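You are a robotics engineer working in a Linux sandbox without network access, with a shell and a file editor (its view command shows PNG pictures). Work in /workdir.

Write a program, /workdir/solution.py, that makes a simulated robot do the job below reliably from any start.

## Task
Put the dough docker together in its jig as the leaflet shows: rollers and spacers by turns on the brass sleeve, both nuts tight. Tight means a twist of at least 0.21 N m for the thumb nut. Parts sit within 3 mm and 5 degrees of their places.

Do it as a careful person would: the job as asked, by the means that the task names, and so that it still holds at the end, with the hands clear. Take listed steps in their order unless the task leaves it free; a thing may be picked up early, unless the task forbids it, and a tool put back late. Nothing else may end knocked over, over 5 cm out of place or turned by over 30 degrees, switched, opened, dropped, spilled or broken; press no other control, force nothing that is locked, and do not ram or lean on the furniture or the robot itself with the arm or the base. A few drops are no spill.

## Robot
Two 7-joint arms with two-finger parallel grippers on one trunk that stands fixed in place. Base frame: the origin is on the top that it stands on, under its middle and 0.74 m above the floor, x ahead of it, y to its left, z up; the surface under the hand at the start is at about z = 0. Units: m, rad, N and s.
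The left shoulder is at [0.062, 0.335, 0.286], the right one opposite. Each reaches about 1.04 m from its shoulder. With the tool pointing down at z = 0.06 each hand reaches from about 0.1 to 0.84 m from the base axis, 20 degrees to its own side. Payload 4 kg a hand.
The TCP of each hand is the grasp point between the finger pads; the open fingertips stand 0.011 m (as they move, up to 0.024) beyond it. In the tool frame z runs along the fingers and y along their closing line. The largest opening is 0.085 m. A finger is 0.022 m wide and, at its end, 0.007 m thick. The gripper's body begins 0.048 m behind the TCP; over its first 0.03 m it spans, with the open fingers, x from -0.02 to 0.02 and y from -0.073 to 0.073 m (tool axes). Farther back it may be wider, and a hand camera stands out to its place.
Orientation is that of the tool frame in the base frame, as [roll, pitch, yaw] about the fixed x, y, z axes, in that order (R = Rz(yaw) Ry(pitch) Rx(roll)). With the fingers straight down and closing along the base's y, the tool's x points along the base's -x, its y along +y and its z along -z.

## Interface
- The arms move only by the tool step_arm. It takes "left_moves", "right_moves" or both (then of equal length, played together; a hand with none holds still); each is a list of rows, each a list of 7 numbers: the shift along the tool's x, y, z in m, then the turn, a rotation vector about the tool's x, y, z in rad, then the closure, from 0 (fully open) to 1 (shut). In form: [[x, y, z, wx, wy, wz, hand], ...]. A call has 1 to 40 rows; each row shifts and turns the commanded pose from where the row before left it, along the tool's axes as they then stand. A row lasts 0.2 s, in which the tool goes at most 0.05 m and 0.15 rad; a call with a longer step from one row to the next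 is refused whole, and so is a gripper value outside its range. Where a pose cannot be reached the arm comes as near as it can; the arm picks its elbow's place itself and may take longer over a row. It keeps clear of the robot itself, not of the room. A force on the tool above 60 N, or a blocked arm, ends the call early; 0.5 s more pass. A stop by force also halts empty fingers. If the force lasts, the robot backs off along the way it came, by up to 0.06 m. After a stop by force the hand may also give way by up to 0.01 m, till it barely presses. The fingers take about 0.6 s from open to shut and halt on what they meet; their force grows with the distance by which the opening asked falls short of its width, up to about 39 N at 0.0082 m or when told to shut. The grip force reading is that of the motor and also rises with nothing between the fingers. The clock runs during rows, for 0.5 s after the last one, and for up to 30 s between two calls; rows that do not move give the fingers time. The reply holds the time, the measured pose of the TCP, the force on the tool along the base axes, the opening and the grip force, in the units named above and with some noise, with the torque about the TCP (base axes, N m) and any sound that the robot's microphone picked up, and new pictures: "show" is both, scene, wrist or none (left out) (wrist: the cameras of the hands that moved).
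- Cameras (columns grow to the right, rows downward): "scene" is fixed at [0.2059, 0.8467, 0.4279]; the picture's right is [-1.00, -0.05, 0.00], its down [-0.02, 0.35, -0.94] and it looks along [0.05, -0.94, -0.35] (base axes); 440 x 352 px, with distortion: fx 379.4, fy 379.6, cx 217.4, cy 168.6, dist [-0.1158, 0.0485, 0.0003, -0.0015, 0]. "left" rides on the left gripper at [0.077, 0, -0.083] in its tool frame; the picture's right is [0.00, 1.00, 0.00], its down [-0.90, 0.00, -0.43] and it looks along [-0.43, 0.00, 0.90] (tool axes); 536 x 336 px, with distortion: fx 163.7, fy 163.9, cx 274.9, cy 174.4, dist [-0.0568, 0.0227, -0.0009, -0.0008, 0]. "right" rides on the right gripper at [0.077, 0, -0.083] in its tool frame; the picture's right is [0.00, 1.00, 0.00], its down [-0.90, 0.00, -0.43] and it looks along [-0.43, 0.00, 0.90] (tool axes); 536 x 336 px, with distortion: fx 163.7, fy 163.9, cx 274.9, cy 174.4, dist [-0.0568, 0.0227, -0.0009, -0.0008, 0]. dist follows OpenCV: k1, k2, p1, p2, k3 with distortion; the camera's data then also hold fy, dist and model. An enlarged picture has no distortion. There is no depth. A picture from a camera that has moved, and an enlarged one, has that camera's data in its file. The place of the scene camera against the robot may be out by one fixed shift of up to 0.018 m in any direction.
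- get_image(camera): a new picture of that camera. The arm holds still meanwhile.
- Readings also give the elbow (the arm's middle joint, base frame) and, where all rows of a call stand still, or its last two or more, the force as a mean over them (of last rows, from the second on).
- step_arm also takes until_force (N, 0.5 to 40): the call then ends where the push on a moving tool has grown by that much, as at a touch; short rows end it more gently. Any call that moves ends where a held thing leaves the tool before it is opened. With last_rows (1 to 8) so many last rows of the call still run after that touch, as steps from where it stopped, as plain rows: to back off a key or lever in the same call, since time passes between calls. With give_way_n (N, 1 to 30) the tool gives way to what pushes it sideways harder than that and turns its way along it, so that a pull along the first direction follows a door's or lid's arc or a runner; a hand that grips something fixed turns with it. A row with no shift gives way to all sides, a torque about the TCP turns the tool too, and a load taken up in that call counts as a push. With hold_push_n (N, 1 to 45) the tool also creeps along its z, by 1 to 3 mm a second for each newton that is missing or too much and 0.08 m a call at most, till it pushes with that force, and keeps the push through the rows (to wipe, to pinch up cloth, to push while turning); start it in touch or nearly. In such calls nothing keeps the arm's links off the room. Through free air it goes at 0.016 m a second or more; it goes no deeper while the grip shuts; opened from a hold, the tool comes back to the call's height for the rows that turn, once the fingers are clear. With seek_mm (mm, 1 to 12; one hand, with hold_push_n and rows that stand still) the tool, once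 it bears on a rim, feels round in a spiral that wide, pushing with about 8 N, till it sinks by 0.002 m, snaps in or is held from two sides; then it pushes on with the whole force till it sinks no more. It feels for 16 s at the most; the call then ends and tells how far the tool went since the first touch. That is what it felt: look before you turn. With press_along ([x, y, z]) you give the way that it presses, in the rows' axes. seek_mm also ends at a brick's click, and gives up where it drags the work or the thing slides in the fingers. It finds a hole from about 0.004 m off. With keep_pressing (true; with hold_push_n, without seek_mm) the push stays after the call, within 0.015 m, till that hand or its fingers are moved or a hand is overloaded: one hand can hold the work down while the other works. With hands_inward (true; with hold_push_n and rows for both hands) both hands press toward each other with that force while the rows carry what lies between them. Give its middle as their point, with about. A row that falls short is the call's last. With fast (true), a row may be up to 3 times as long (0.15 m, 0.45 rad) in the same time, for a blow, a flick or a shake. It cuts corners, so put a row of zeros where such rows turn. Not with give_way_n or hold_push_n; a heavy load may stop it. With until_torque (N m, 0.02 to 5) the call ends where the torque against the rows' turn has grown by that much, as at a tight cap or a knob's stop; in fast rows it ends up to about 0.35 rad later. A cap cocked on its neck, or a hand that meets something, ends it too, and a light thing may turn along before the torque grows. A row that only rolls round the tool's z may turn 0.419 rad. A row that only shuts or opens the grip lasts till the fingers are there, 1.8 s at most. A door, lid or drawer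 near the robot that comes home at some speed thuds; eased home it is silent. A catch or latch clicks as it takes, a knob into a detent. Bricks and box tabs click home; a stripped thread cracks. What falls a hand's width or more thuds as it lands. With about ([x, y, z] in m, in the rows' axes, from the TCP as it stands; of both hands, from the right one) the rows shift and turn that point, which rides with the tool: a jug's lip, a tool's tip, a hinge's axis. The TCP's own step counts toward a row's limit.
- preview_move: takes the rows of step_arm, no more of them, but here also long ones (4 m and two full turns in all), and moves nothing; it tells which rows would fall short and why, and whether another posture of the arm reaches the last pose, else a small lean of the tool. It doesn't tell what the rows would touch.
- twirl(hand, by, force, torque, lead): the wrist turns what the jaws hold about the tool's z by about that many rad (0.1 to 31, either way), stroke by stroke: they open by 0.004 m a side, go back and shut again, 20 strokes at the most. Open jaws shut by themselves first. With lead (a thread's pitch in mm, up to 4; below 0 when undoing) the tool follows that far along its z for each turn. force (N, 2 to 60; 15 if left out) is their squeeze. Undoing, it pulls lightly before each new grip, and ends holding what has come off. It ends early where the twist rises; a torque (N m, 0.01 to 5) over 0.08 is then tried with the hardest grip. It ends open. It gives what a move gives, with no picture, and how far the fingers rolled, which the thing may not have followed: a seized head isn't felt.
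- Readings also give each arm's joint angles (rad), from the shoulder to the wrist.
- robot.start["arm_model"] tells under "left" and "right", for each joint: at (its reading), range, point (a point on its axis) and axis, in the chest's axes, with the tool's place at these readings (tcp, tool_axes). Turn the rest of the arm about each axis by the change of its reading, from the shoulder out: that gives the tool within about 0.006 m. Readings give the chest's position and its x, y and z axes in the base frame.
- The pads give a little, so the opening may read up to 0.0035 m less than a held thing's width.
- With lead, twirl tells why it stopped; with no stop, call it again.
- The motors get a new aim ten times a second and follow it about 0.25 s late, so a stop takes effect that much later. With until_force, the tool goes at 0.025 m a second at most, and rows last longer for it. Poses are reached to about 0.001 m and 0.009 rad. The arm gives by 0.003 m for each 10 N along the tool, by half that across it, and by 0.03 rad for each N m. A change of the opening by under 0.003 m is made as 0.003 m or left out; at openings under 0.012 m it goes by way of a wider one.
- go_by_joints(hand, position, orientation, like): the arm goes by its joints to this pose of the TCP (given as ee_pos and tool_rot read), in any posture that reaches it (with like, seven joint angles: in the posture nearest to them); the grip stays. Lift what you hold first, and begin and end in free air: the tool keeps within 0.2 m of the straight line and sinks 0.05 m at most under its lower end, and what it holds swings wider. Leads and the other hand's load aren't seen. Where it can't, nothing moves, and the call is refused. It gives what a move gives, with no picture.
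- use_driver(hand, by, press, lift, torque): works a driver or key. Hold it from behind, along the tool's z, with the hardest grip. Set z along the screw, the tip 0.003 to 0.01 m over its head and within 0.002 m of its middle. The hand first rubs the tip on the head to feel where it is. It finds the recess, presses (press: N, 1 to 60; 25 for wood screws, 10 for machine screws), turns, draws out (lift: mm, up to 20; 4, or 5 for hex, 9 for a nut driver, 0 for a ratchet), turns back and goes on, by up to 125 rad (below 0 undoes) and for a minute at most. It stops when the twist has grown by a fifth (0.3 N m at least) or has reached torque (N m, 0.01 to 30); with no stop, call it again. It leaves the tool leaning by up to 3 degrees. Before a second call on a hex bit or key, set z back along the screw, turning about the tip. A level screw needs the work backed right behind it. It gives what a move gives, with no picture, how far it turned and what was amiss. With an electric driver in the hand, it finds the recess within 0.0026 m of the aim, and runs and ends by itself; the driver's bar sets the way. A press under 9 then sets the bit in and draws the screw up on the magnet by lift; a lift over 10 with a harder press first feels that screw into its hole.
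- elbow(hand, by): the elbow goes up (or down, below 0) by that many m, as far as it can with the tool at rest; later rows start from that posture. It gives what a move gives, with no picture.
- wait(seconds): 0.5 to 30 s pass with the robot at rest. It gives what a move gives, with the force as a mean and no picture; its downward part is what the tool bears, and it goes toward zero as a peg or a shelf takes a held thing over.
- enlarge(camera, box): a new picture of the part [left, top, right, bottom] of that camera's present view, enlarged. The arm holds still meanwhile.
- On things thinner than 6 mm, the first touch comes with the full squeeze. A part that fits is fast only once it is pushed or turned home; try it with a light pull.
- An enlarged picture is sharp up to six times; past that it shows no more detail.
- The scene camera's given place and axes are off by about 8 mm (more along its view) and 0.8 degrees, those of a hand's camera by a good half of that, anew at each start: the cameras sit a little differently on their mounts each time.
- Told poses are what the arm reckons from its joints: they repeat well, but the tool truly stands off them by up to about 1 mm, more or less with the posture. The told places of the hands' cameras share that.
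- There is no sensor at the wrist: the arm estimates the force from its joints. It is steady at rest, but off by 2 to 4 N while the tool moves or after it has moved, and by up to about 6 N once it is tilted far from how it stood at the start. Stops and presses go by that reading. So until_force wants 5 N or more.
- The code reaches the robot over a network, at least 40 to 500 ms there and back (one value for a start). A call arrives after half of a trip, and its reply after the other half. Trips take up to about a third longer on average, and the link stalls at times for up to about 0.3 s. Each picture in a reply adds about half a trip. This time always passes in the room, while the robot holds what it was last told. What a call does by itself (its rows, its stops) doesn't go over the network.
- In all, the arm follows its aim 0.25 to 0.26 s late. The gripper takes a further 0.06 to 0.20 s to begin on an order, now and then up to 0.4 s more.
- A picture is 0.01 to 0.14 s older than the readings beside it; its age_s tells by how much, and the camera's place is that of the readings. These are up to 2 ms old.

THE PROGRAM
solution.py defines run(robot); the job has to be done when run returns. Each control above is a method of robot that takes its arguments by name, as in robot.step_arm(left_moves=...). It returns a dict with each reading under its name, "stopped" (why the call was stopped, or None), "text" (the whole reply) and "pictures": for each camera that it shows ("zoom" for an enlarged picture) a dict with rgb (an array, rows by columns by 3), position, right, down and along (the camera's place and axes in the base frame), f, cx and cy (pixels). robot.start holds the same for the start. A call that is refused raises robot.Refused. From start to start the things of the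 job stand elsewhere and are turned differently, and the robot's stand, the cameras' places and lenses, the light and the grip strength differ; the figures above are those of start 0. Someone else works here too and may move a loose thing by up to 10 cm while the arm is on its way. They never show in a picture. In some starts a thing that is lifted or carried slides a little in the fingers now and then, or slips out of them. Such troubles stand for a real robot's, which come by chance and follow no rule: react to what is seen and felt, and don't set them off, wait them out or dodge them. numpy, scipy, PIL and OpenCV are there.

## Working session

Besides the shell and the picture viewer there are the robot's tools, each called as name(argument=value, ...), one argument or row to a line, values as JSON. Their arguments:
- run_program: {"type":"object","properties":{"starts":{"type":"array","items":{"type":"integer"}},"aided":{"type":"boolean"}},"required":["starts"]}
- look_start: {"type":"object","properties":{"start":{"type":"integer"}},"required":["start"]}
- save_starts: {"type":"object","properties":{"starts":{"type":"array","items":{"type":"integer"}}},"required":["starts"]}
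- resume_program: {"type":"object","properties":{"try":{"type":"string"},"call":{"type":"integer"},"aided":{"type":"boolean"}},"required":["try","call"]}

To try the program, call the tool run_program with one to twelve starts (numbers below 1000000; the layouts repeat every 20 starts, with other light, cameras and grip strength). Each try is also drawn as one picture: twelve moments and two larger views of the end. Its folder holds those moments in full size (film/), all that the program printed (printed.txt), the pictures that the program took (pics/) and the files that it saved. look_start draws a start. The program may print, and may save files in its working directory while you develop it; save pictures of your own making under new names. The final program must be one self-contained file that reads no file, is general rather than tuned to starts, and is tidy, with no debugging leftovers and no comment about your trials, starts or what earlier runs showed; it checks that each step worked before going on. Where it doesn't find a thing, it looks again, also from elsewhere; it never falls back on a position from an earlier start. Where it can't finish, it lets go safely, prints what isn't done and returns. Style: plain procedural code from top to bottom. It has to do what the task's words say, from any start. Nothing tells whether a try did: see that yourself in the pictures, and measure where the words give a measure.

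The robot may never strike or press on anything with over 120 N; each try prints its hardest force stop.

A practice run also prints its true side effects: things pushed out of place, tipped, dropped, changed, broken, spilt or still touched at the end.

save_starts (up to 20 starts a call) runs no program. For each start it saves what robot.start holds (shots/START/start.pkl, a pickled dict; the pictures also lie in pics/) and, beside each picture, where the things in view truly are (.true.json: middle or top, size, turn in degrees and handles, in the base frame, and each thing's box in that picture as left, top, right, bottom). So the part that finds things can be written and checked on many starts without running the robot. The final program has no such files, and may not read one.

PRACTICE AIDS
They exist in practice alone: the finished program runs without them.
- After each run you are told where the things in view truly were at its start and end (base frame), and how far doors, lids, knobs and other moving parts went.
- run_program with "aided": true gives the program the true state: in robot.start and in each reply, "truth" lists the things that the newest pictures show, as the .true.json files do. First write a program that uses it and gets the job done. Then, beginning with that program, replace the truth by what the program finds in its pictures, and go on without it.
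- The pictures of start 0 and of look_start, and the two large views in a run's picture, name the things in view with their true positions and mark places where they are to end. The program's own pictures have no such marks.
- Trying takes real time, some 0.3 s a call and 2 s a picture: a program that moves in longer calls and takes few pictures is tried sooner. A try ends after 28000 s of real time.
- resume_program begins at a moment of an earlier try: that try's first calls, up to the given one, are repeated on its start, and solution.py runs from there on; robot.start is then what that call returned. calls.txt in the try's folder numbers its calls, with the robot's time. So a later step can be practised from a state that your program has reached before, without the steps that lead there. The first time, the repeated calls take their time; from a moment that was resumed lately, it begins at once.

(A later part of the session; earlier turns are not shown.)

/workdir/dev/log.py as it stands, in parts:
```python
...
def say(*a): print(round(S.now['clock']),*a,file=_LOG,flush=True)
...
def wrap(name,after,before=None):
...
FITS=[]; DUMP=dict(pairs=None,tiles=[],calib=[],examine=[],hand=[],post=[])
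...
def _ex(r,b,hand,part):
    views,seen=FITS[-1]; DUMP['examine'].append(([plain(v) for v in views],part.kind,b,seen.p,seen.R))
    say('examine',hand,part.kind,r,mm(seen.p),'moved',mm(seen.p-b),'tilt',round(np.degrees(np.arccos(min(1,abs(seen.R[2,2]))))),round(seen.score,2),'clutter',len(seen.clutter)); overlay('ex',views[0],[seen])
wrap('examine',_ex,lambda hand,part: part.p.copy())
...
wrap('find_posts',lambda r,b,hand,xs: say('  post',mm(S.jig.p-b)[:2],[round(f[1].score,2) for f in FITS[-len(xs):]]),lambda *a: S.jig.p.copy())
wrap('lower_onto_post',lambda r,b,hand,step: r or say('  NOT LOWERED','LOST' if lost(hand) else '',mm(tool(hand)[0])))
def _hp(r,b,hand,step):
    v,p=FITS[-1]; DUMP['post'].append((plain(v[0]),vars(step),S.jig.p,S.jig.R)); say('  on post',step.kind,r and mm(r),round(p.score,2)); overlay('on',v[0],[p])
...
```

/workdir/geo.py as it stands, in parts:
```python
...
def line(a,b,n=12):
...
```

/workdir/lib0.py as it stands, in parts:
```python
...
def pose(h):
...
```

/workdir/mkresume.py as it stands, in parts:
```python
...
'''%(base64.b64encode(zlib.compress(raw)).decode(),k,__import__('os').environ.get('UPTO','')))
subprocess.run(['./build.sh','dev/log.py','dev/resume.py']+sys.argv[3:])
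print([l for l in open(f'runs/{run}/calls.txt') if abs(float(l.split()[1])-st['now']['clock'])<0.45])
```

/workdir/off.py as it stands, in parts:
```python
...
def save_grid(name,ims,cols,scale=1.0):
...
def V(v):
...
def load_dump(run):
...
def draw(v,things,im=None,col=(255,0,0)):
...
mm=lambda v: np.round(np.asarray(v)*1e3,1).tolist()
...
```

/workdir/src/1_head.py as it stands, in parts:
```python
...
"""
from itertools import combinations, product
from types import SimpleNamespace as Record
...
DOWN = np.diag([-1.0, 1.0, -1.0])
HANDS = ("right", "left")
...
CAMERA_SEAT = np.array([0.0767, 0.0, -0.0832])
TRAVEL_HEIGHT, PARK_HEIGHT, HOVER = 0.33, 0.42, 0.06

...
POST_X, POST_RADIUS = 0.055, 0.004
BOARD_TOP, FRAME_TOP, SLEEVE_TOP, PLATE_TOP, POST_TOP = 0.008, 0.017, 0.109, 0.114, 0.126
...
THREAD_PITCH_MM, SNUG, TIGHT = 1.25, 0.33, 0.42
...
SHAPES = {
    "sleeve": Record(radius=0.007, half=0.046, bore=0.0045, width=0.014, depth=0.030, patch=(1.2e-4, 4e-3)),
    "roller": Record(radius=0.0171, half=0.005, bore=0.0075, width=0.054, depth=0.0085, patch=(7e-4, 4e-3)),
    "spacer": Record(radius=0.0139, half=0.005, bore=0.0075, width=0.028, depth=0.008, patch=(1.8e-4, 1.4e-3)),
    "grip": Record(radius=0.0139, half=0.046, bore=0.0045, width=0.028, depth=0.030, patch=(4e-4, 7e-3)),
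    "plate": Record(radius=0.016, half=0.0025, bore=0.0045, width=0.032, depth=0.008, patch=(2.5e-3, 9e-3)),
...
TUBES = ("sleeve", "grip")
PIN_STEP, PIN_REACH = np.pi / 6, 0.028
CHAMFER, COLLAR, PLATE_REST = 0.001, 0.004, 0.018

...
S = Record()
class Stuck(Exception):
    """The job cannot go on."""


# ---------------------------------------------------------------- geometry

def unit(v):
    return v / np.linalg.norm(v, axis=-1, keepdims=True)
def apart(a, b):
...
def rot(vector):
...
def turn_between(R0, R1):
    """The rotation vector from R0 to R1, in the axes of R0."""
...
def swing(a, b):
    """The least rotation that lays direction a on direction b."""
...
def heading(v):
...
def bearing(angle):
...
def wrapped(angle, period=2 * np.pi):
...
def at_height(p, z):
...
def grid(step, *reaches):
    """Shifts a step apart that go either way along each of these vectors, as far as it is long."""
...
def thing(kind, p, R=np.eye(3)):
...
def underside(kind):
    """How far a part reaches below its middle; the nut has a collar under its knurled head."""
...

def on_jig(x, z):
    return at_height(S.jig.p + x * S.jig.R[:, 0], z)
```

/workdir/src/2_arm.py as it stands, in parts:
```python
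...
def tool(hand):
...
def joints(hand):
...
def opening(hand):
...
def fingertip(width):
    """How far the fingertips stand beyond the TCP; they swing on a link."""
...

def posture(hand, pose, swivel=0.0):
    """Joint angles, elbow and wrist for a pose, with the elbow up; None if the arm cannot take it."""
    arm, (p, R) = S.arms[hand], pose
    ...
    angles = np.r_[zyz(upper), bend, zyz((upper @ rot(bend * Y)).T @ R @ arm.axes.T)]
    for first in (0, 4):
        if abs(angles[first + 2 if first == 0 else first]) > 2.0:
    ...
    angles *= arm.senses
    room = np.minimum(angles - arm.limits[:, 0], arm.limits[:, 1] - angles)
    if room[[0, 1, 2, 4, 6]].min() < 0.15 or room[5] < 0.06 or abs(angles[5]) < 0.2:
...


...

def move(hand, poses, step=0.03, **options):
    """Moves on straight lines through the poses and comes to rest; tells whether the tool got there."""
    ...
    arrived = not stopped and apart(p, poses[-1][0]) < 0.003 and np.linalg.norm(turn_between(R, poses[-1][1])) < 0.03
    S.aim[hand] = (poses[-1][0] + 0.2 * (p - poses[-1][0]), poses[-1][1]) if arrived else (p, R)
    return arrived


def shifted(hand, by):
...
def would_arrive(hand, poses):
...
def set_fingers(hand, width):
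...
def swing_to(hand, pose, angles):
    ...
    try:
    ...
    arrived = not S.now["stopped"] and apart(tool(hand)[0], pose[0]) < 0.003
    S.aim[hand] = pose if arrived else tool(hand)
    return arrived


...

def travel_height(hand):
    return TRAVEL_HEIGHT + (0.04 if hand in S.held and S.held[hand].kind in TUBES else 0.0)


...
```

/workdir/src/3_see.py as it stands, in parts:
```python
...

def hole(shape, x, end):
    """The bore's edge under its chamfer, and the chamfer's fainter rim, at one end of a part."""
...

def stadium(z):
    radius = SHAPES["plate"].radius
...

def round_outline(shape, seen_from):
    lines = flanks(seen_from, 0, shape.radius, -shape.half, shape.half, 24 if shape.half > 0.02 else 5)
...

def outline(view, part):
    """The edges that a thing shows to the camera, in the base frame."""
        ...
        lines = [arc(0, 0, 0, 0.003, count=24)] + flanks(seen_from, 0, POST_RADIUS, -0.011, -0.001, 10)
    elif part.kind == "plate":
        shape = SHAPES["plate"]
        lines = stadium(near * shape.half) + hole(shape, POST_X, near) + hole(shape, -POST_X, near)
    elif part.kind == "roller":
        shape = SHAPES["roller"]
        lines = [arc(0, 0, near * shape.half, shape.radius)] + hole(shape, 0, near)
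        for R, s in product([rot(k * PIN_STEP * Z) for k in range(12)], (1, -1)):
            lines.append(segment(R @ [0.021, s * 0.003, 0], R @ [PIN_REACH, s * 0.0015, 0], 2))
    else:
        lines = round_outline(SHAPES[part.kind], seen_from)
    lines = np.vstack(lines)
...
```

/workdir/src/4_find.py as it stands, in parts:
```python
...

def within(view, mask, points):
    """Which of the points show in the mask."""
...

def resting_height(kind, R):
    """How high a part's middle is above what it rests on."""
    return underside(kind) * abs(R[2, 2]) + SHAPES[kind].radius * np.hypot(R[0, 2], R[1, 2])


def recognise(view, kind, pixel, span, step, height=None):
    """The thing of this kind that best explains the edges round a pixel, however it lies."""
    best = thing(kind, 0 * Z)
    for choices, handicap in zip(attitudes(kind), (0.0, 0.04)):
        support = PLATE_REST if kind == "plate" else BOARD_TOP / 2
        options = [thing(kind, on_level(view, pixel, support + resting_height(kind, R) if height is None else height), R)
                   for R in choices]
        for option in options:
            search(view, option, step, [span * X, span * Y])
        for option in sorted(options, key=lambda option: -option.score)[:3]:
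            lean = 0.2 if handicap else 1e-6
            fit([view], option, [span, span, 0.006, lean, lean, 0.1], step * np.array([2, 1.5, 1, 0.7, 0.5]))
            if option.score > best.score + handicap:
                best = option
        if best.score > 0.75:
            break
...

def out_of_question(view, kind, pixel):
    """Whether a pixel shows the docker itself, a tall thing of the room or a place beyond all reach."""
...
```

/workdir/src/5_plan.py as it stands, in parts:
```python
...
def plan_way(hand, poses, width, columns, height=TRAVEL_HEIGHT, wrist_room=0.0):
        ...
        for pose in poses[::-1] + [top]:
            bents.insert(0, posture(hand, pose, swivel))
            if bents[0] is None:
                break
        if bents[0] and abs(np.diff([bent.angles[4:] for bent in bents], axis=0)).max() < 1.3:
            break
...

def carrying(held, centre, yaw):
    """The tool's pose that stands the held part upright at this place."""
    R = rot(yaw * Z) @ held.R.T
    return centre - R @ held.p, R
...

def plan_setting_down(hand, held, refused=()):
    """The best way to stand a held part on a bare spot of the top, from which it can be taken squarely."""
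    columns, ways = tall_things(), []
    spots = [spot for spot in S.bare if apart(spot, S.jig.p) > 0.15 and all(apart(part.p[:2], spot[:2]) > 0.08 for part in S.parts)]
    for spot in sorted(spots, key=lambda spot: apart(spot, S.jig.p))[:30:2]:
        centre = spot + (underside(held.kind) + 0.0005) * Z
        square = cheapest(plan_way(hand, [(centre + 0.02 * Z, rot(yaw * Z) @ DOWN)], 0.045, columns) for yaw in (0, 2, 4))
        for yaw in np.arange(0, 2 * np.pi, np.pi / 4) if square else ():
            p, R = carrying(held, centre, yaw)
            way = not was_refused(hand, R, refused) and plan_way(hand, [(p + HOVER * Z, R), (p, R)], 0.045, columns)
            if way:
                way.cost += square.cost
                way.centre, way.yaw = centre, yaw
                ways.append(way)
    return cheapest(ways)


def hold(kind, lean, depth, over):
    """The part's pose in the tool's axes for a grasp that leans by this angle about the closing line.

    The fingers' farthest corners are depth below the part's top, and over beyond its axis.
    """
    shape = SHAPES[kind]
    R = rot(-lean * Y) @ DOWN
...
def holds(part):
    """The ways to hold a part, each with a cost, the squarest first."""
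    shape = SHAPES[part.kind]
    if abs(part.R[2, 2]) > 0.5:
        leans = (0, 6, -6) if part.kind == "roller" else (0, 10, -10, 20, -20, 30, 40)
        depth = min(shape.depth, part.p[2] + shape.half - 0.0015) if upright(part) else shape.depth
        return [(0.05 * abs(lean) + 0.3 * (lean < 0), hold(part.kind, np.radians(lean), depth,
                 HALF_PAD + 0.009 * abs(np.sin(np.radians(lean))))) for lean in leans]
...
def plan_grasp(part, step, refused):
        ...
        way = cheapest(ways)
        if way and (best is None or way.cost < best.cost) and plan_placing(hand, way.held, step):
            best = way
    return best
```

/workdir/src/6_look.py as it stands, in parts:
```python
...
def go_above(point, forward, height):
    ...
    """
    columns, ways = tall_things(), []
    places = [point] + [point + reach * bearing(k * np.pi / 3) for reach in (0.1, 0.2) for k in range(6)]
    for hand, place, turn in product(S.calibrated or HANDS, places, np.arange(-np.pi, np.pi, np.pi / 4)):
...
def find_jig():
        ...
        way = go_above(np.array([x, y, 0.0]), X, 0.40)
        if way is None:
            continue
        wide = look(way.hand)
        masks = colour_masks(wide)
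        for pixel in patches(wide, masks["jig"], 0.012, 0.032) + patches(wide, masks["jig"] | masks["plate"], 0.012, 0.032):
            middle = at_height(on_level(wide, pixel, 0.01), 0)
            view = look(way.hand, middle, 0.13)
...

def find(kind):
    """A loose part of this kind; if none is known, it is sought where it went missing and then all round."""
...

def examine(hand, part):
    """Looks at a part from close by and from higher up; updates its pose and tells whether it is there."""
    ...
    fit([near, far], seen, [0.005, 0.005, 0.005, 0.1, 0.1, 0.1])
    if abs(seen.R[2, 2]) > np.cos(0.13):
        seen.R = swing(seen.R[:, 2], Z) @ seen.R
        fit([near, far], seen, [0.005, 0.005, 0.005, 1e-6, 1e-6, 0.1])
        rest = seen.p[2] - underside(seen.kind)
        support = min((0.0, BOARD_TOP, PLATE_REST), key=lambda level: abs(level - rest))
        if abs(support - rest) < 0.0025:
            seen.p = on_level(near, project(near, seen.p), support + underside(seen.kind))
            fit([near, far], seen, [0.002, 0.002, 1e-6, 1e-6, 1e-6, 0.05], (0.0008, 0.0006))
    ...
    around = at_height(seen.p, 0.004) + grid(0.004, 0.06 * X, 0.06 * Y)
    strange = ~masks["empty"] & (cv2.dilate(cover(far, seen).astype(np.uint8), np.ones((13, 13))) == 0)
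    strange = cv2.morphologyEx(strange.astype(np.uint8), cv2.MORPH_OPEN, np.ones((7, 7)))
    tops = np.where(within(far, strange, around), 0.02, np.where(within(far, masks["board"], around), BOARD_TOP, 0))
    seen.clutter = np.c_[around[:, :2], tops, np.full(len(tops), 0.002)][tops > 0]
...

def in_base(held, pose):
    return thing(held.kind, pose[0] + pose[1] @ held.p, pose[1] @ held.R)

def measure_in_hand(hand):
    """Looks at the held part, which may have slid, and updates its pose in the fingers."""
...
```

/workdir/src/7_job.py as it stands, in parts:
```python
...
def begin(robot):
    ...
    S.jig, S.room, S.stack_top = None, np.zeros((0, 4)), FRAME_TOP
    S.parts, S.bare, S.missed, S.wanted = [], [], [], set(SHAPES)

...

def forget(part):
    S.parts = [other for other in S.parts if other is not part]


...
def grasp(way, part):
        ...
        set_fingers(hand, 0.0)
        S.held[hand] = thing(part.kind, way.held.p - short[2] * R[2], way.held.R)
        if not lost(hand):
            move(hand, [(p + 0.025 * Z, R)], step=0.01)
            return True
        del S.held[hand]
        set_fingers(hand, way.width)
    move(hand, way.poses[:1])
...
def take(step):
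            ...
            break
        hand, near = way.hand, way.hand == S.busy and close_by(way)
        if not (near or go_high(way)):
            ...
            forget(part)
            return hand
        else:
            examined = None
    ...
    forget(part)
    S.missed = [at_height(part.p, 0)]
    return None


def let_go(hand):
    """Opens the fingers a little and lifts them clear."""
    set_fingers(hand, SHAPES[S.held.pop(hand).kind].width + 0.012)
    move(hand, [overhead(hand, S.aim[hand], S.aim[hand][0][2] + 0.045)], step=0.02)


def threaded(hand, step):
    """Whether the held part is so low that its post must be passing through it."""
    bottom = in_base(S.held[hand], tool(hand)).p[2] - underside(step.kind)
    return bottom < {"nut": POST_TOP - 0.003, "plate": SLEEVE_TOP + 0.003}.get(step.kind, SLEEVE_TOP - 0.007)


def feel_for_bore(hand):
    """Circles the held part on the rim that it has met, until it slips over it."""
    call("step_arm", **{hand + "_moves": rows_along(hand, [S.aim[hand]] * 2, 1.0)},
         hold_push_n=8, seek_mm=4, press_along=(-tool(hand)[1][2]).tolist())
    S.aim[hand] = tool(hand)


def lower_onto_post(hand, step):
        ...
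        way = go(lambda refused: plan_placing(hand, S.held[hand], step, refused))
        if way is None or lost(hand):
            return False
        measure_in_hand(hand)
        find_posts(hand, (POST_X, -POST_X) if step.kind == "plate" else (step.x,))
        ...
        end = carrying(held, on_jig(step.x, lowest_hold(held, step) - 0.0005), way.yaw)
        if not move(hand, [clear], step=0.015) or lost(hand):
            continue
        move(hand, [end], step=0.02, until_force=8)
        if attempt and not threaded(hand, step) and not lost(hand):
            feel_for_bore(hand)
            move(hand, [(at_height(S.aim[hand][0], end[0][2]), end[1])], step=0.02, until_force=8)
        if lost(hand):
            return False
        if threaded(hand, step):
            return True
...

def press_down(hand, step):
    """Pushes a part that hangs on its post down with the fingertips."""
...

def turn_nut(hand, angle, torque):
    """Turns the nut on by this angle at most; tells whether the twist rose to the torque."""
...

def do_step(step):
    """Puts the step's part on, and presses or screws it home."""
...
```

```bash
cd /workdir && python3 - <<'E'
import re
p='src/1_head.py'; s=open(p).read()
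s=s.replace('''CHAMFER, COLLAR, PLATE_REST = 0.001, 0.004, 0.018''','''CHAMFER, COLLAR, COLLAR_RADIUS, PLATE_REST = 0.001, 0.004, 0.009, 0.018''')
open(p,'w').write(s)
p='src/3_see.py'; s=open(p).read()
a=s.index('def hole('); b=s.index('def stadium(')
s=s[:a]+'''def hole(shape, x, z):
    """The bore's edge under its chamfer, and the chamfer's fainter rim, in the face at z."""
    return [arc(x, 0, z - np.sign(z) * CHAMFER, shape.bore, count=24), arc(x, 0, z, shape.bore + CHAMFER, count=8)]


'''+s[b:]
a=s.index('def round_outline('); b=s.index('def outline(')
s=s[:a]+'''def round_outline(kind, seen_from):
    shape, beside = SHAPES[kind], np.hypot(seen_from[0], seen_from[1])
    lines = flanks(seen_from, 0, shape.radius, -shape.half, shape.half, 24 if kind in TUBES else 5)
    rims = [(shape.half, shape.radius), (-shape.half, shape.radius)]
    if kind == "nut" and seen_from[2] < 0.25 * beside:
        lines += flanks(seen_from, 0, COLLAR_RADIUS, -underside(kind), -shape.half, 2)
        rims.append((-underside(kind), COLLAR_RADIUS))
    for z, radius in rims:
        spread = np.arccos(min(1.0, radius / beside))
        if np.sign(z) * seen_from[2] > abs(z) + 0.15 * beside:
            lines += [arc(0, 0, z, radius)] + (hole(shape, 0, z) if z in (shape.half, -underside(kind)) else [])
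        elif spread > 0.3:
            lines.append(arc(0, 0, z, radius, heading(seen_from) - spread, heading(seen_from) + spread, 12))
    return lines


'''+s[b:]
s=s.replace('hole(shape, POST_X, near) + hole(shape, -POST_X, near)','hole(shape, POST_X, near * shape.half) + hole(shape, -POST_X, near * shape.half)')
s=s.replace('hole(shape, 0, near)\n','hole(shape, 0, near * shape.half)\n')
s=s.replace('round_outline(SHAPES[part.kind], seen_from)','round_outline(part.kind, seen_from)')
open(p,'w').write(s)
E
cat > t1.py <<'E'
from off import *
ims=[]
for run in sorted(glob.glob('runs/022*')):
    run=run[5:]
    if run=='022_start75': continue
    d=load_dump(run)
    for views,kind,b,p,R in d['examine']:
        if kind!='nut': continue
        vs=[V(v) for v in views]; out=[]
        for flip in (0,1):
            t=thing('nut',p,R@rot(flip*np.pi*Y))
            best=None
            for dz in (-.004,0,.004):
                t=thing('nut',on_level(vs[0],project(vs[0],p),p[2]+dz),R@rot(flip*np.pi*Y))
                fit(vs,t,[.003,.003,.003,.05,.05,1e-6])
                if best is None or t.score>best.score: best=t
            out.append(best)
        print(run,mm(p),'tilt',round(np.degrees(np.arccos(R[2,2]))),[(round(t.score,2),round(t.p[2]*1e3,1)) for t in out])
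        if out[1].score>out[0].score-0.06:
            c=project(vs[0],p).astype(int); cut=lambda im: im[max(c[1]-70,0):c[1]+70,max(c[0]-70,0):c[0]+70]
            ims+=[cut(vs[0].rgb),cut(draw(vs[0],[out[1]]))]
save_grid('m.png',ims,8)
E
python3 t1.py
```

```text
022_start61 [159.5, -129.2, 9.0] tilt 0 [(0.77, np.float64(9.1)), (0.49, np.float64(9.6))]
022_start61 [321.3, -426.5, 17.0] tilt 0 [(0.81, np.float64(17.3)), (0.45, np.float64(16.4))]/workdir/t1.py:18: RuntimeWarning: invalid value encountered in arccos
  print(run,mm(p),'tilt',round(np.degrees(np.arccos(R[2,2]))),[(round(t.score,2),round(t.p[2]*1e3,1)) for t in out])
Traceback (most recent call last):
  File "/workdir/t1.py", line 18, in <module>
    print(run,mm(p),'tilt',round(np.degrees(np.arccos(R[2,2]))),[(round(t.score,2),round(t.p[2]*1e3,1)) for t in out])
                           ~~~~~^^^^^^^^^^^^^^^^^^^^^^^^^^^^^^^
ValueError: cannot convert float NaN to integer
```

View /workdir/m.png

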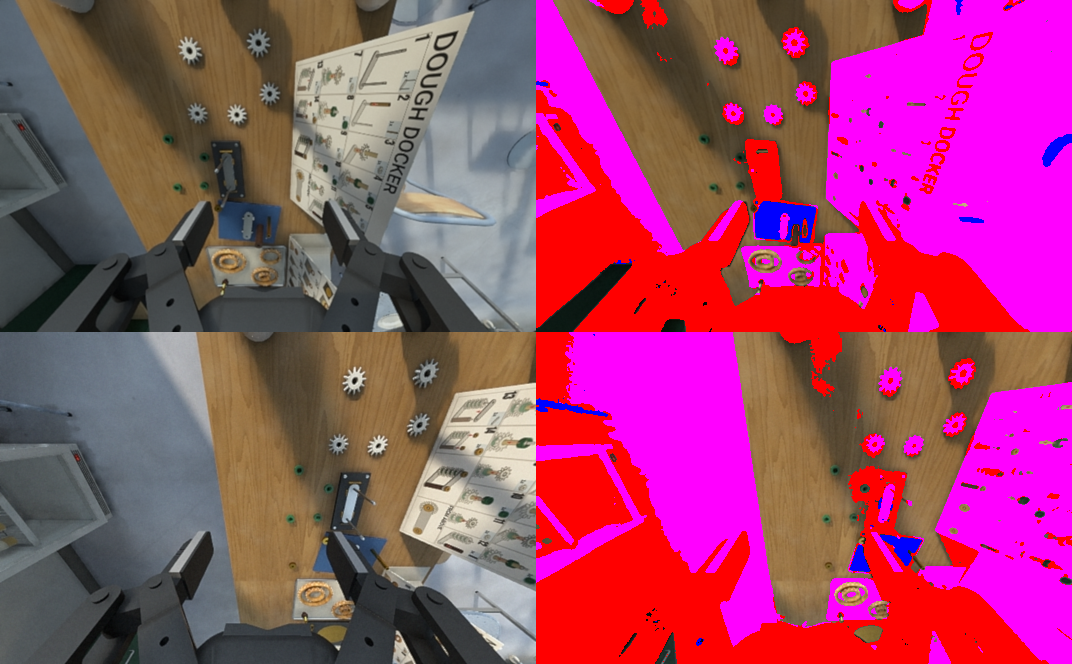

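```bash
cd /workdir && sed -i 's/np.arccos(R\[2,2\])/np.arccos(min(1,R[2,2]))/; s/round(t.p\[2\]\*1e3,1)/float(round(t.p[2]*1e3,1))/' t1.py && python3 t1.py
```

```text
022_start61 [159.5, -129.2, 9.0] tilt 0 [(0.77, 9.1), (0.49, 9.6)]
022_start61 [321.3, -426.5, 17.0] tilt 0 [(0.81, 17.3), (0.45, 16.4)]
022_start61 [145.8, -88.0, 5.5] tilt 0 [(0.74, 5.5), (0.66, 4.7)]
022_start61 [161.4, -71.1, 6.3] tilt 70 [(0.03, 2.1), (0.05, 2.1)]
022_start61 [74.4, -95.2, 5.9] tilt 0 [(0.63, 5.3), (0.69, 5.8)]
022_start61 [74.2, -95.6, 7.3] tilt 9 [(0.64, 7.8), (0.65, 4.9)]
022_start61 [265.5, -193.9, 5.0] tilt 0 [(0.71, 5.0), (0.69, 4.6)]
022_start61 [265.3, -194.3, 6.4] tilt 0 [(0.72, 6.7), (0.68, 5.8)]
022_start63 [255.9, -218.0, 17.0] tilt 0 [(0.78, 16.8), (0.51, 14.0)]
022_start63 [127.0, -261.6, 9.0] tilt 0 [(0.75, 9.6), (0.36, 9.5)]
022_start65 [153.7, -199.6, 9.0] tilt 0 [(0.75, 9.8), (0.39, 10.1)]
022_start65 [215.6, -326.2, 17.0] tilt 0 [(0.78, 17.5), (0.47, 16.8)]
022_start66 [170.8, -269.3, 9.0] tilt 0 [(0.78, 9.1), (0.41, 7.7)]
022_start66 [215.2, -350.7, 9.0] tilt 0 [(0.78, 7.8), (0.48, 9.2)]
022_start67 [321.5, -318.8, 17.0] tilt 0 [(0.82, 17.5), (0.48, 16.5)]
022_start67 [300.0, -419.8, 17.0] tilt 0 [(0.84, 13.8), (0.58, 13.7)]
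022_start70 [231.1, -187.0, 16.2] tilt 43 [(0.86, 17.0), (0.41, 14.9)]
022_start70 [231.2, -187.2, 15.1] tilt 43 [(0.84, 15.1), (0.38, 16.3)]
022_start70 [231.2, -187.1, 15.3] tilt 44 [(0.84, 15.2), (0.38, 16.6)]
022_start70 [164.0, -238.0, 9.0] tilt 0 [(0.74, 9.8), (0.43, 11.1)]
022_start73 [249.2, -186.8, 9.0] tilt 0 [(0.8, 8.8), (0.49, 9.3)]
022_start73 [310.1, -400.4, 17.0] tilt 0 [(0.83, 17.4), (0.5, 16.2)]
022_start73 [250.5, 100.1, 9.0] tilt 0 [(0.79, 9.4), (0.4, 8.0)]
022_start74 [295.4, 353.2, 11.6] tilt 25 [(0.79, 11.0), (0.53, 9.9)]
022_start74 [295.4, 353.5, 14.3] tilt 40 [(0.75, 13.8), (0.38, 13.1)]
022_start74 [295.4, 352.9, 12.0] tilt 28 [(0.74, 12.0), (0.49, 11.6)]
022_start74 [310.9, 174.2, 17.0] tilt 0 [(0.82, 18.3), (0.45, 16.1)]
022_start76 [274.8, -306.2, 17.0] tilt 0 [(0.79, 17.5), (0.4, 17.6)]
022_start76 [143.1, -227.4, 9.0] tilt 0 [(0.72, 8.9), (0.38, 8.9)]
022_start77 [136.3, -227.4, 12.2] tilt 32 [(0.8, 11.9), (0.54, 10.8)]
022_start77 [173.3, -301.0, 17.0] tilt 0 [(0.82, 16.4), (0.43, 16.7)]
```

View /workdir/m.png

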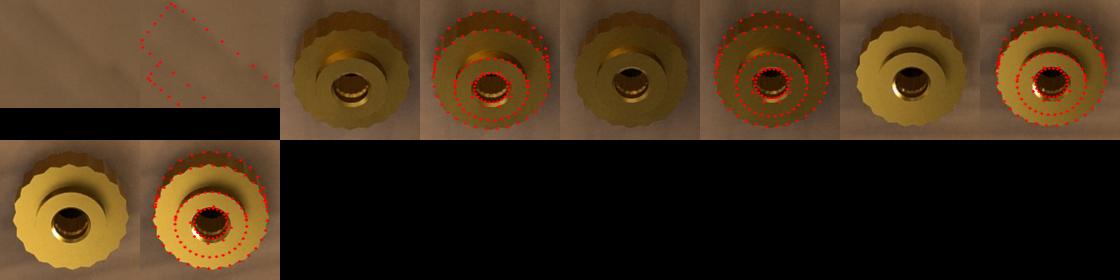

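```bash
cd /workdir && python3 - <<'E'
p='src/1_head.py'; s=open(p).read()
s=s.replace('0.001, 0.004, 0.009, 0.018','0.001, 0.004, 0.0085, 0.018')
open(p,'w').write(s)
p='src/3_see.py'; s=open(p).read()
a=s.index('def round_outline('); b=s.index('def outline(')
s=s[:a]+'''def near_rim(seen_from, z, radius):
    """The half of a cylinder's rim that faces the camera."""
    return arc(0, 0, z, radius, heading(seen_from) - 1.4, heading(seen_from) + 1.4, 12)


def collar_outline(seen_from):
    head, end = -SHAPES["nut"].half, -underside("nut")
    return flanks(seen_from, 0, COLLAR_RADIUS, end, head, 2) + [near_rim(seen_from, z, COLLAR_RADIUS) for z in (head, end)]


def round_outline(kind, seen_from):
    shape, beside = SHAPES[kind], np.hypot(seen_from[0], seen_from[1])
    lines = flanks(seen_from, 0, shape.radius, -shape.half, shape.half, 24 if kind in TUBES else 5)
    for end, face in ((1, shape.half), (-1, -underside(kind))):
        if end * seen_from[2] > shape.half + 0.15 * beside:
            lines += [arc(0, 0, end * shape.half, shape.radius)] + hole(shape, 0, face)
        elif beside > 1.05 * shape.radius:
            lines.append(near_rim(seen_from, end * shape.half, shape.radius))
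    return lines + (collar_outline(seen_from) if kind == "nut" and seen_from[2] < 0.25 * beside else [])


'''+s[b:]
s=s.replace('''    elif part.kind == "plate":
        shape = SHAPES["plate"]''','''    elif part.kind == "collar":
        lines = collar_outline(seen_from)
    elif part.kind == "plate":
        shape = SHAPES["plate"]''')
open(p,'w').write(s)
E
cat > t1.py <<'E'
from off import *
ims=[]
for run in sorted(glob.glob('runs/022*')):
    run=run[5:]
    if run=='022_start75': continue
    d=load_dump(run)
    for views,kind,b,p,R in d['examine']:
        if kind!='nut': continue
        vs=[V(v) for v in views]; out=[]
        for flip in (0,1):
            t=thing('nut',p,R@rot(flip*np.pi*Y))
            fit(vs,t,[.003,.003,.003,.05,.05,1e-6])
            out.append((round(t.score,2),float(round(t.p[2]*1e3,1)),[float(round(agreement(v,thing('collar',t.p,t.R),grid(.0004,.0008*X,.0008*Y)).max(),2)) for v in vs]))
        print(run[-2:],mm(p),round(np.degrees(np.arccos(min(1,R[2,2])))),out[0][:2],out[1])
E
python3 t1.py
```

```text
61 [159.5, -129.2, 9.0] 0 (0.77, 8.9) (0.53, 8.9, [0.02, 0.02])
61 [321.3, -426.5, 17.0] 0 (0.8, 17.0) (0.49, 16.1, [0.03, 0.03])
61 [145.8, -88.0, 5.5] 0 (0.73, 5.6) (0.75, 5.6, [0.72, 0.6])
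61 [161.4, -71.1, 6.3] 70 (0.05, 6.2) (0.04, 6.2, [0.01, 0.03])
61 [74.4, -95.2, 5.9] 0 (0.63, 5.8) (0.74, 6.1, [0.76, 0.67])
61 [74.2, -95.6, 7.3] 9 (0.64, 7.0) (0.63, 5.8, [0.63, 0.62])
61 [265.5, -193.9, 5.0] 0 (0.71, 4.9) (0.78, 5.0, [0.75, 0.74])
61 [265.3, -194.3, 6.4] 0 (0.72, 6.3) (0.8, 6.6, [0.81, 0.75])
63 [255.9, -218.0, 17.0] 0 (0.78, 16.4) (0.53, 15.1, [0.02, 0.05])
63 [127.0, -261.6, 9.0] 0 (0.75, 9.3) (0.39, 9.0, [0.12, 0.06])
65 [153.7, -199.6, 9.0] 0 (0.75, 9.9) (0.41, 9.5, [0.03, 0.0])
65 [215.6, -326.2, 17.0] 0 (0.79, 17.6) (0.5, 16.9, [0.01, 0.01])
66 [170.8, -269.3, 9.0] 0 (0.78, 8.6) (0.44, 8.3, [0.08, 0.02])
66 [215.2, -350.7, 9.0] 0 (0.78, 8.3) (0.5, 8.0, [0.02, 0.03])
67 [321.5, -318.8, 17.0] 0 (0.82, 17.2) (0.51, 16.5, [0.03, -0.01])
67 [300.0, -419.8, 17.0] 0 (0.85, 15.0) (0.61, 14.8, [0.09, 0.08])
70 [231.1, -187.0, 16.2] 43 (0.86, 16.0) (0.44, 15.8, [0.17, 0.17])
70 [231.2, -187.2, 15.1] 43 (0.84, 15.0) (0.38, 15.1, [0.11, 0.15])
70 [231.2, -187.1, 15.3] 44 (0.84, 15.2) (0.37, 15.4, [0.11, 0.16])
70 [164.0, -238.0, 9.0] 0 (0.74, 9.8) (0.44, 10.2, [0.03, 0.02])
73 [249.2, -186.8, 9.0] 0 (0.8, 9.3) (0.52, 9.3, [0.03, 0.01])
73 [310.1, -400.4, 17.0] 0 (0.83, 17.0) (0.52, 16.2, [0.04, 0.01])
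73 [250.5, 100.1, 9.0] 0 (0.79, 9.1) (0.42, 8.6, [0.1, 0.02])
74 [295.4, 353.2, 11.6] 25 (0.78, 11.6) (0.55, 11.5, [0.1, 0.05])
74 [295.4, 353.5, 14.3] 40 (0.74, 14.3) (0.4, 13.7, [0.03, 0.01])
74 [295.4, 352.9, 12.0] 28 (0.74, 12.0) (0.54, 12.1, [0.05, 0.03])
74 [310.9, 174.2, 17.0] 0 (0.81, 17.4) (0.49, 16.8, [0.02, 0.04])
76 [274.8, -306.2, 17.0] 0 (0.78, 17.1) (0.43, 17.1, [0.13, -0.0])
76 [143.1, -227.4, 9.0] 0 (0.72, 8.9) (0.4, 8.4, [0.04, 0.04])
77 [136.3, -227.4, 12.2] 32 (0.79, 12.3) (0.57, 12.5, [0.05, 0.02])
77 [173.3, -301.0, 17.0] 0 (0.82, 16.7) (0.46, 16.7, [0.11, 0.04])
```

```bash
cd /workdir && cp -r src src_022 && python3 - <<'E'
def edit(p,*pairs):
    s=open(p).read()
    for a,b in pairs:
        if isinstance(a,tuple):
            i=s.index(a[0]); j=s.index(a[1],i+1) if a[1] else len(s); s=s[:i]+b+s[j:]
        else:
            assert s.count(a)==1,(p,a,s.count(a)); s=s.replace(a,b)
    open(p,'w').write(s)

edit('src/1_head.py',
('from itertools import combinations, product','from contextlib import suppress\nfrom itertools import product'),
('TRAVEL_HEIGHT, PARK_HEIGHT, HOVER = 0.33, 0.42, 0.06','TRAVEL_HEIGHT, HOVER = 0.33, 0.06'),
('''    """The job cannot go on."""
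''','''    """The job cannot go on."""


class Slipped(Exception):
    """A part has left the fingers."""
'''),
('''def on_jig(''','''def resting_height(kind, R):
    """How high a part's middle is above what it rests on."""
    shape, up = SHAPES[kind], R[2, 2]
    return max(shape.half * abs(up) + shape.radius * np.hypot(R[0, 2], R[1, 2]), underside(kind) * up)


def turned_over(part):
    return thing(part.kind, part.p, part.R @ rot(np.pi * Y))


def ends_of(part):
    reach = POST_X * part.R[:, 0] if part.kind == "plate" else SHAPES[part.kind].half * part.R[:, 2]
    return [part.p + reach, part.p - reach]


def in_base(held, pose):
    return thing(held.kind, pose[0] + pose[1] @ held.p, pose[1] @ held.R)


def on_jig('''))

edit('src/2_arm.py',
('''def posture(hand, pose, swivel=0.0):
    """Joint angles, elbow and wrist for a pose, with the elbow up; None if the arm cannot take it."""''',
'''def posture(hand, pose, swivel=0.0, like=None):
    """Joint angles, elbow and wrist for a pose, with the elbow up; None if the arm cannot take it.

    Shoulder and wrist can each be set in two ways; the one nearer to like, or to a plain posture, is taken.
    """'''),
(('    for first in (0, 4):','    room = np.minimum(angles'),'''    like = np.array([heading(out), 0.5, 0, bend, 0, 0.5, 0]) if like is None else like.angles * arm.senses
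    for group, compared in ((slice(0, 3), 3), (slice(4, 7), 2)):
        twins = angles[group], wrapped(angles[group] * [1, -1, 1] + [np.pi, 0, np.pi])
        angles[group] = min(twins, key=lambda twin: apart(twin[:compared], like[group][:compared]))
    angles *= arm.senses
'''),
('''def move(hand, poses''','''def holding(hand, kind):
    """Whether the fingers stand as far apart as such a part is wide."""
    return abs(opening(hand) - SHAPES[kind].width + 0.001) < 0.0055


def check_hold(hand):
    if hand in S.held and ("left the tool" in (S.now["stopped"] or "") or not holding(hand, S.held[hand].kind)):
        raise Slipped


def move(hand, poses'''),
('''if arrived else (p, R)
''','''if arrived else (p, R)
    check_hold(hand)
'''),
('''    S.aim[hand] = pose if arrived else tool(hand)
''','''    S.aim[hand] = pose if arrived else tool(hand)
    check_hold(hand)
'''),
(('def travel_height(',None),'''def other(hand):
    return HANDS[1 - HANDS.index(hand)]


def travel_height(kind=None):
    return TRAVEL_HEIGHT + (0.04 if kind in TUBES else 0.0)


def rise(hand):
    """Lifts the hand, straight up at first, to the height at which it travels; tells whether it is up there."""
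    height = travel_height(S.held[hand].kind if hand in S.held else None)
    for attempt in range(4):
        if tool(hand)[0][2] > height - 0.015:
            break
        p, R = S.aim[hand]
        if attempt:
            unwind = -0.15 * joints(hand)[6] * S.arms[hand].roll
            inward = 0.03 * unit(at_height(S.arms[hand].shoulder - S.arms[other(hand)].shoulder, 0)) * (p[2] > 0.22)
            move(hand, [(p + inward, R @ rot(unwind * Z))])
        low = overhead(hand, S.aim[hand], min(p[2] + HOVER, height))
        move(hand, [low, overhead(hand, low, height)])
    return tool(hand)[0][2] > height - 0.015


def hold_out(hand, angle, reach, height):
    """Puts the hand high up, at this angle to its own side and this far from its shoulder."""
    shoulder = S.arms[hand].shoulder
    place = at_height(shoulder + reach * bearing(angle * np.sign(shoulder[1])), height)
    if apart(tool(hand)[0], place) < 0.02:
        return True
    poses = [(place, rot(yaw * Z) @ DOWN) for yaw in np.arange(0, 2 * np.pi, 0.3)]
    options = [(pose, bent.angles) for pose in poses for bent in [posture(hand, pose)] if bent]
    options.sort(key=lambda option: apart(option[1], joints(hand)))
    return rise(hand) and any(swing_to(hand, pose, angles) for pose, angles in options[::4])


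def park(hand, clear_of):
    """Puts the hand out of the other one's way; its arm leans outward if that one is to come near it."""
    for place in ([(1.0, 0.50, 0.38)] if apart(clear_of[:2], S.arms[hand].shoulder[:2]) < 0.3 else []) + [
            (1.15, 0.36, 0.42), (0.7, 0.40, 0.42), (1.15, 0.36, 0.42)]:
        if hold_out(hand, *place) and place[0] > 0.9:
            return


def close_by(way):
    """Whether the tool is low and near enough to go straight to the first pose of a planned way."""
    off = S.aim[way.hand][0] - way.poses[0][0]
    return (way.hand == S.busy and np.hypot(off[0], off[1]) < 0.045 and -0.045 < off[2] < 0.07
            and apart(way.angles[1], joints(way.hand)) < 0.9)


def go_high(way):
    """Goes to the top of a planned way, if need be by way of a plain posture; tells whether the tool got there."""
    hand = way.hand
    if hand == S.busy and not rise(hand):
        return False
    park(other(hand), way.top[0])
    S.busy, S.jig = hand, S.calibrated.get(hand, S.jig)
    if apart(S.aim[hand][0], way.top[0]) < 0.02 and apart(way.angles[0], joints(hand)) < 0.15:
        return True
    return rise(hand) and (swing_to(hand, way.top, way.angles[0])
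                           or hold_out(hand, -0.4, 0.42, 0.42) and swing_to(hand, way.top, way.angles[0]))


def go_low(way):
    """Goes on to the first low pose of a planned way, if the arm can follow all of the way."""
    lead = [] if close_by(way) else [overhead(way.hand, way.poses[0], way.poses[0][0][2] + HOVER)]
    return would_arrive(way.hand, lead + way.poses) and move(way.hand, lead + way.poses[:1])


def carry_across(way):
    """Carries the held part to the first pose of a planned way just above the posts, if that is clear."""
    hand, (p0, R0), (p1, R1) = way.hand, S.aim[way.hand], way.poses[0]
    turn, height = turn_between(R0, R1), max(p1[2] + 0.022, 0.19)
    if np.linalg.norm(turn) > 1.9 or abs(way.angles[1] - joints(hand))[4:].max() > 1.7:
        return False
    level = [(at_height(p0 + k * (p1 - p0), height), R0 @ rot(k * turn)) for k in np.linspace(0, 1, 15)]
    balls = np.vstack([*hand_hull(way.width), np.c_[ends_of(S.held[hand]), [PIN_REACH] * 2]])
    poses = [level[0], level[0], level[-1], level[-1]]
    return (all(posture(hand, pose) and gap(balls, pose, tall_things()) > 0.006 for pose in level)
            and would_arrive(hand, poses + way.poses) and move(hand, poses + way.poses[:1]))


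def go(plan):
    """Goes to the first low pose of the best open way that plan gives; returns that way, or None."""
    refused = []
    while len(refused) < 6:
        way = plan(refused)
        if way is None or way.hand in S.held and not close_by(way) and carry_across(way):
            return way
        if (close_by(way) or go_high(way)) and go_low(way):
            return way
        refused.append(way)
    return None
'''))

edit('src/4_find.py',
(('def resting_height(','def recognise('),''),
('''def out_of_question(''','''def right_way_up(views, nut):
    """The nut with its collar at the end where it shows, or else at the hidden end."""
    options, evidence = [nut, turned_over(nut)], []
    for option in options:
        fit(views, option, [0.003, 0.003, 0.003, 0.05, 0.05, 1e-6])
        hidden = unit(eye(views[0])[0] - option.p) @ option.R[:, 2] > 0.3
        collar = agreement(views[0], thing("collar", option.p, option.R), grid(0.0004, 0.0008 * X, 0.0008 * Y))
        evidence.append(0.35 if hidden else collar.max())
    return options[np.argmax(evidence)]


def out_of_question('''))

edit('src/5_plan.py',
('''            bents.insert(0, posture(hand, pose, swivel))''','''            bents.insert(0, posture(hand, pose, swivel, *bents[:1]))'''),
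('''abs(np.diff([bent.angles[4:] for bent in bents], axis=0)).max() < 1.3''','''abs(np.diff([bent.angles for bent in bents], axis=0)).max() < 1.3'''),
('''def carrying(held, centre, yaw):
    """The tool's pose that stands the held part upright at this place."""
    R = rot(yaw * Z) @ held.R.T''','''def carrying(held, centre, yaw, tilt=0.0):
    """The tool's pose that has the held part at this place, upright or tilted about the closing line."""
    R = rot(yaw * Z) @ rot(tilt * Y) @ held.R.T'''),
('''columns,
                           TRAVEL_HEIGHT + 0.04 * (held.kind in TUBES))''','''columns, travel_height(held.kind))'''),
(('def plan_setting_down(','def hold('),'''def plan_setting_down(hand, held, refused=()):
    """The best way to put a held part on a bare spot of the top, as nearly upright as the hand can turn it."""
    columns, ways, width = tall_things(), [], SHAPES[held.kind].width + 0.012
    spots = [spot for spot in S.bare if apart(spot, S.jig.p) > 0.15 and all(apart(part.p[:2], spot[:2]) > 0.08 for part in S.parts)]
    for tilt in np.radians((0, 20, 70, 80, 90, 180) if held.kind == "nut" else (0, 90)):
        above = (resting_height(held.kind, rot(tilt * Y)) + 0.003) * Z
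        if gap(hand_hull(width)[1], carrying(held, above, 0.0, tilt), []) < 0.003:
            continue
        for spot in sorted(spots, key=lambda spot: apart(spot, S.jig.p))[:30:2]:
            square = cheapest(plan_way(hand, [(spot + 0.025 * Z, rot(yaw * Z) @ DOWN)], width, columns) for yaw in (0, 2, 4))
            for yaw in np.arange(0, 2 * np.pi, np.pi / 4) if square else ():
                p, R = carrying(held, spot + above, yaw, tilt)
                way = not was_refused(hand, R, refused) and plan_way(hand, [(p + HOVER * Z, R), (p, R)], width, columns)
                if way:
                    way.cost += square.cost
                    way.place = spot + above, yaw, tilt
                    ways.append(way)
        if ways:
            break
    return cheapest(ways)


'''),
('''    shape = SHAPES[part.kind]
    if abs(part.R[2, 2]) > 0.5:
''','''    shape = SHAPES[part.kind]
    if part.R[2, 2] < -0.5:
        return [(0.1 * (65 - lean), turned_over(hold(part.kind, np.radians(lean), 0.0085, 0.012))) for lean in (65, 57, 50)]
    if part.R[2, 2] > 0.5:
'''),
('''    """The ways to hold a part, each with a cost, the squarest first."""''','''    """The ways to hold a part, each with a cost; a nut on its head is taken from the side, to turn it over."""'''),
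('''        if way and (best is None or way.cost < best.cost) and plan_placing(hand, way.held, step):
            best = way''','''        if way and (best is None or way.cost < best.cost):
            if plan_setting_down(hand, way.held) if part.R[2, 2] < -0.5 else plan_placing(hand, way.held, step):
                best = way'''))

edit('src/6_look.py',
('''        for pixel in patches(wide, masks["jig"], 0.012, 0.032) + patches(wide, masks["jig"] | masks["plate"], 0.012, 0.032):
''','''        greys = [opened(masks["jig"], 5), opened(masks["jig"] | masks["plate"], 5), masks["jig"]]
        for pixel in [pixel for grey in greys for pixel in patches(wide, grey, 0.012, 0.032)]:
'''),
(('def find(kind):','def examine('),'''def failures(part):
    return sum(failed.kind == part.kind and apart(failed.p, part.p) < 0.02 for failed in S.failed)


def find(kind):
    """A loose part of this kind. Looks first where a part went missing, and all round if none is known."""
    places = vantages((0.2, -0.2), (-0.05, 0.2)) + vantages((0.45, 0.15, -0.15, -0.45), (-0.2, 0.05, 0.3))
    while S.missed or places and all(part.kind != kind or failures(part) > 1 for part in S.parts):
        point = (S.missed or places).pop(0)
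        way = go_above(point, -S.jig.R[:, 1], TRAVEL_HEIGHT)
        if way:
            note_parts(look_down(way.hand, point), S.wanted)
    parts = [part for part in S.parts if part.kind == kind and failures(part) < 4]
    if not parts:
        raise Stuck(f"no loose {kind} that can be taken is to be seen")
    return min(parts, key=lambda part: (failures(part), part.score < 0.68, apart(part.p, S.jig.p)))


'''),
('''    if abs(seen.R[2, 2]) > np.cos(0.13):
        seen.R = swing(seen.R[:, 2], Z) @ seen.R
''','''    if seen.kind == "nut":
        seen = right_way_up([near, far], seen)
    if abs(seen.R[2, 2]) > np.cos(0.13):
        seen.R = swing(seen.R[:, 2], np.sign(seen.R[2, 2]) * Z) @ seen.R
'''),
('''        rest = seen.p[2] - underside(seen.kind)''','''        rest = seen.p[2] - resting_height(seen.kind, seen.R)'''),
('''project(near, seen.p), support + underside(seen.kind))''','''project(near, seen.p), seen.p[2] + support - rest)'''),
('''    strange = ~masks["empty"] & (cv2.dilate(cover(far, seen).astype(np.uint8), np.ones((13, 13))) == 0)
    strange = cv2.morphologyEx(strange.astype(np.uint8), cv2.MORPH_OPEN, np.ones((7, 7)))
''','''    strange = opened(~masks["empty"] & (cv2.dilate(cover(far, seen).astype(np.uint8), np.ones((13, 13))) == 0), 7)
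'''),
(('def in_base(','def measure_in_hand('),''))
edit('src/4_find.py',('''def within(''','''def opened(mask, size):
    """The mask without what is thinner than so many pixels."""
    return cv2.morphologyEx(mask.astype(np.uint8), cv2.MORPH_OPEN, np.ones((size, size)))


def within('''))

edit('src/7_job.py',
('''    S.parts, S.bare, S.missed, S.wanted = [], [], [], set(SHAPES)''','''    S.parts, S.failed, S.bare, S.missed, S.wanted = [], [], [], [], set(SHAPES)'''),
('''        S.held[hand] = thing(part.kind, way.held.p - short[2] * R[2], way.held.R)
        if not lost(hand):
            move(hand, [(p + 0.025 * Z, R)], step=0.01)
            return True
        del S.held[hand]
''','''        if holding(hand, part.kind):
            S.held[hand] = thing(part.kind, way.held.p - short[2] * R[2], way.held.R)
            forget(part)
            move(hand, [(p + 0.025 * Z, R)], step=0.01)
            return True
'''),
('''way.hand, way.hand == S.busy and close_by(way)''','''way.hand, close_by(way)'''),
('''            forget(part)
            return hand
''','''            return hand
'''),
('''    S.missed = [at_height(part.p, 0)]
    return None''','''    S.failed.append(part)
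    S.missed = [at_height(part.p, 0)]
    return None'''),
(('def let_go(','def feel_for_bore('),'''def let_go(hand):
    """Opens the fingers a little and lifts them clear."""
    set_fingers(hand, SHAPES[S.held.pop(hand).kind].width + 0.012)
    if tool(hand)[0][2] < 0.25:
        move(hand, [overhead(hand, S.aim[hand], S.aim[hand][0][2] + 0.045)], step=0.02)


def bottom_of_held(hand):
    return in_base(S.held[hand], tool(hand)).p[2] - underside(S.held[hand].kind)


def threaded(hand, step):
    """Whether the held part is so low that its post must be passing through it."""
    return bottom_of_held(hand) < {"nut": POST_TOP - 0.003, "plate": SLEEVE_TOP + 0.003}.get(step.kind, SLEEVE_TOP - 0.007)


'''),
('''press_along=(-tool(hand)[1][2]).tolist())
    S.aim[hand] = tool(hand)
''','''press_along=(-tool(hand)[1][2]).tolist())
    S.aim[hand] = tool(hand)
    check_hold(hand)
'''),
('''        if way is None or lost(hand):
            return False
        measure_in_hand''','''        if way is None:
            return False
        measure_in_hand'''),
('''step=0.015) or lost(hand):''','''step=0.015):'''),
(''' and not threaded(hand, step) and not lost(hand):''',''' and not threaded(hand, step):'''),
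(('''        if lost(hand):
            return False
        if threaded''','def press_down('),'''        missed_thread = step.kind == "nut" and bottom_of_held(hand) < PLATE_TOP + 0.002
        if threaded(hand, step) and not missed_thread:
            return True
        move(hand, [(at_height(S.aim[hand][0], clear[0][2]), clear[1])], step=0.015)
        if missed_thread:
            S.held[hand] = turned_over(held)
            return False
    return False


def set_down(hand):
    """Puts the held part on a bare spot, or failing that on what is below it, and lets go."""
    with suppress(Slipped):
        way = go(lambda refused: plan_setting_down(hand, S.held[hand], refused))
        if way:
            measure_in_hand(hand)
            p, R = carrying(S.held[hand], *way.place)
            feel_down(hand, (p - 0.004 * Z, R), 0.02, 5)
        else:
            move(hand, [(at_height(S.aim[hand][0], 0.02), S.aim[hand][1])], until_force=6)
    S.missed = [at_height(tool(hand)[0], 0)]
    let_go(hand)


'''),
(('def turn_nut(','def do_step('),'''def turn_nut(hand, place, angle, torque):
    """Sets the open fingers squarely round the nut and turns it on; tells whether the twist rose to the torque."""
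    R = S.aim[hand][1]
    move(hand, [(place, swing(R[:, 2], -Z) @ R)], until_force=6)
    reply = call("twirl", hand=hand, by=angle, force=15, torque=torque, lead=THREAD_PITCH_MM)
    S.aim[hand] = tool(hand)
    return "rose to the torque" in (reply["stopped"] or "")


def screw_on(hand, step, above):
    """Runs the nut that sits on its post down the thread and tightens it; tells whether it is tight."""
    home = step.z + SHAPES["nut"].half - SHAPES["nut"].depth + fingertip(SHAPES["nut"].width)
    height = home + max(above, 0.0)
    if not go(lambda refused: plan_over_post(hand, step.x, [0.185, height, home], refused, wrist_room=1.5)):
        return False
    set_fingers(hand, 0.042)
    for _ in range(6):
        if turn_nut(hand, on_jig(step.x, height), 12.0, SNUG) or S.now["stopped"]:
            break
        height = max(home, height - 12.0 / (2 * np.pi) * THREAD_PITCH_MM / 1000)
    reached = [turn_nut(hand, on_jig(step.x, home), 1.6, TIGHT) for _ in range(2)]
    tight = any(reached) or turn_nut(hand, on_jig(step.x, home), 1.6, SNUG)
    set_fingers(hand, 0.045)
    move(hand, [shifted(hand, 0.04 * Z)])
    return tight


def put_on(step):
    """Fetches the step's part and puts it on its post; returns the hand and how far above its place the part is."""
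    for _ in range(14):
        try:
            hand = take(step)
            felt = hand is not None and lower_onto_post(hand, step)
            if hand and not felt:
                set_down(hand)
            if not felt:
                continue
        except Slipped:
            hand, felt = S.busy, False
        left_at = at_height(tool(hand)[0], 0)
        let_go(hand)
        above = height_on_post(hand, step) if apart(left_at, on_jig(step.x, 0)) < 0.08 else None
        if above is not None or felt:
            return hand, 0.007 if above is None else above
        S.missed = [left_at]
    raise Stuck(f"the {step.kind} could not be brought to its post")


'''))

edit('dev/log.py',
(("wrap('lower_onto_post'","def _hp("),"""wrap('lower_onto_post',lambda r,b,hand,step: r or say('  NOT LOWERED',mm(tool(hand)[0])))
wrap('carry_across',lambda r,b,way: r or say('  high route',np.round(way.angles[1]-joints(way.hand),1).tolist()))
_call0=call
def call(control,**k):
    try: return _call0(control,**k)
    except S.robot.Refused as e:
        say('   ! REFUSED',control,k.get('hand'),str(e)[:200],mm(k.get('position',0)),np.round(k.get('like',0),1).tolist(),'from',np.round(joints(k.get('hand','left')),1).tolist()); raise
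_ch=check_hold
def check_hold(hand):
    try: _ch(hand)
    except Slipped: say('  SLIPPED',S.held[hand].kind,mm(tool(hand)[0]),opening(hand)); raise
"""),
("np.arccos(min(1,abs(seen.R[2,2])))","np.arccos(np.clip(seen.R[2,2],-1,1))"),
("    views,seen=FITS[-1]; DUMP","    views,seen=FITS[-1]; seen=part if r else seen; DUMP"))
E
grep -n "lost(\|other\b" src/*.py | grep -v "for other in\|other is\|other\.\|other)" ; ./build.sh dev/log.py
```

```text
src/2_arm.py:121:    """Goes by the joints from one high pose to another; tells whether the tool got there."""
src/2_arm.py:141:def other(hand):
src/2_arm.py:158:            inward = 0.03 * unit(at_height(S.arms[hand].shoulder - S.arms[other(hand)].shoulder, 0)) * (p[2] > 0.22)
src/2_arm.py:178:    """Puts the hand out of the other one's way; its arm leans outward if that one is to come near it."""
src/2_arm.py:197:    park(other(hand), way.top[0])
1554 lines
```

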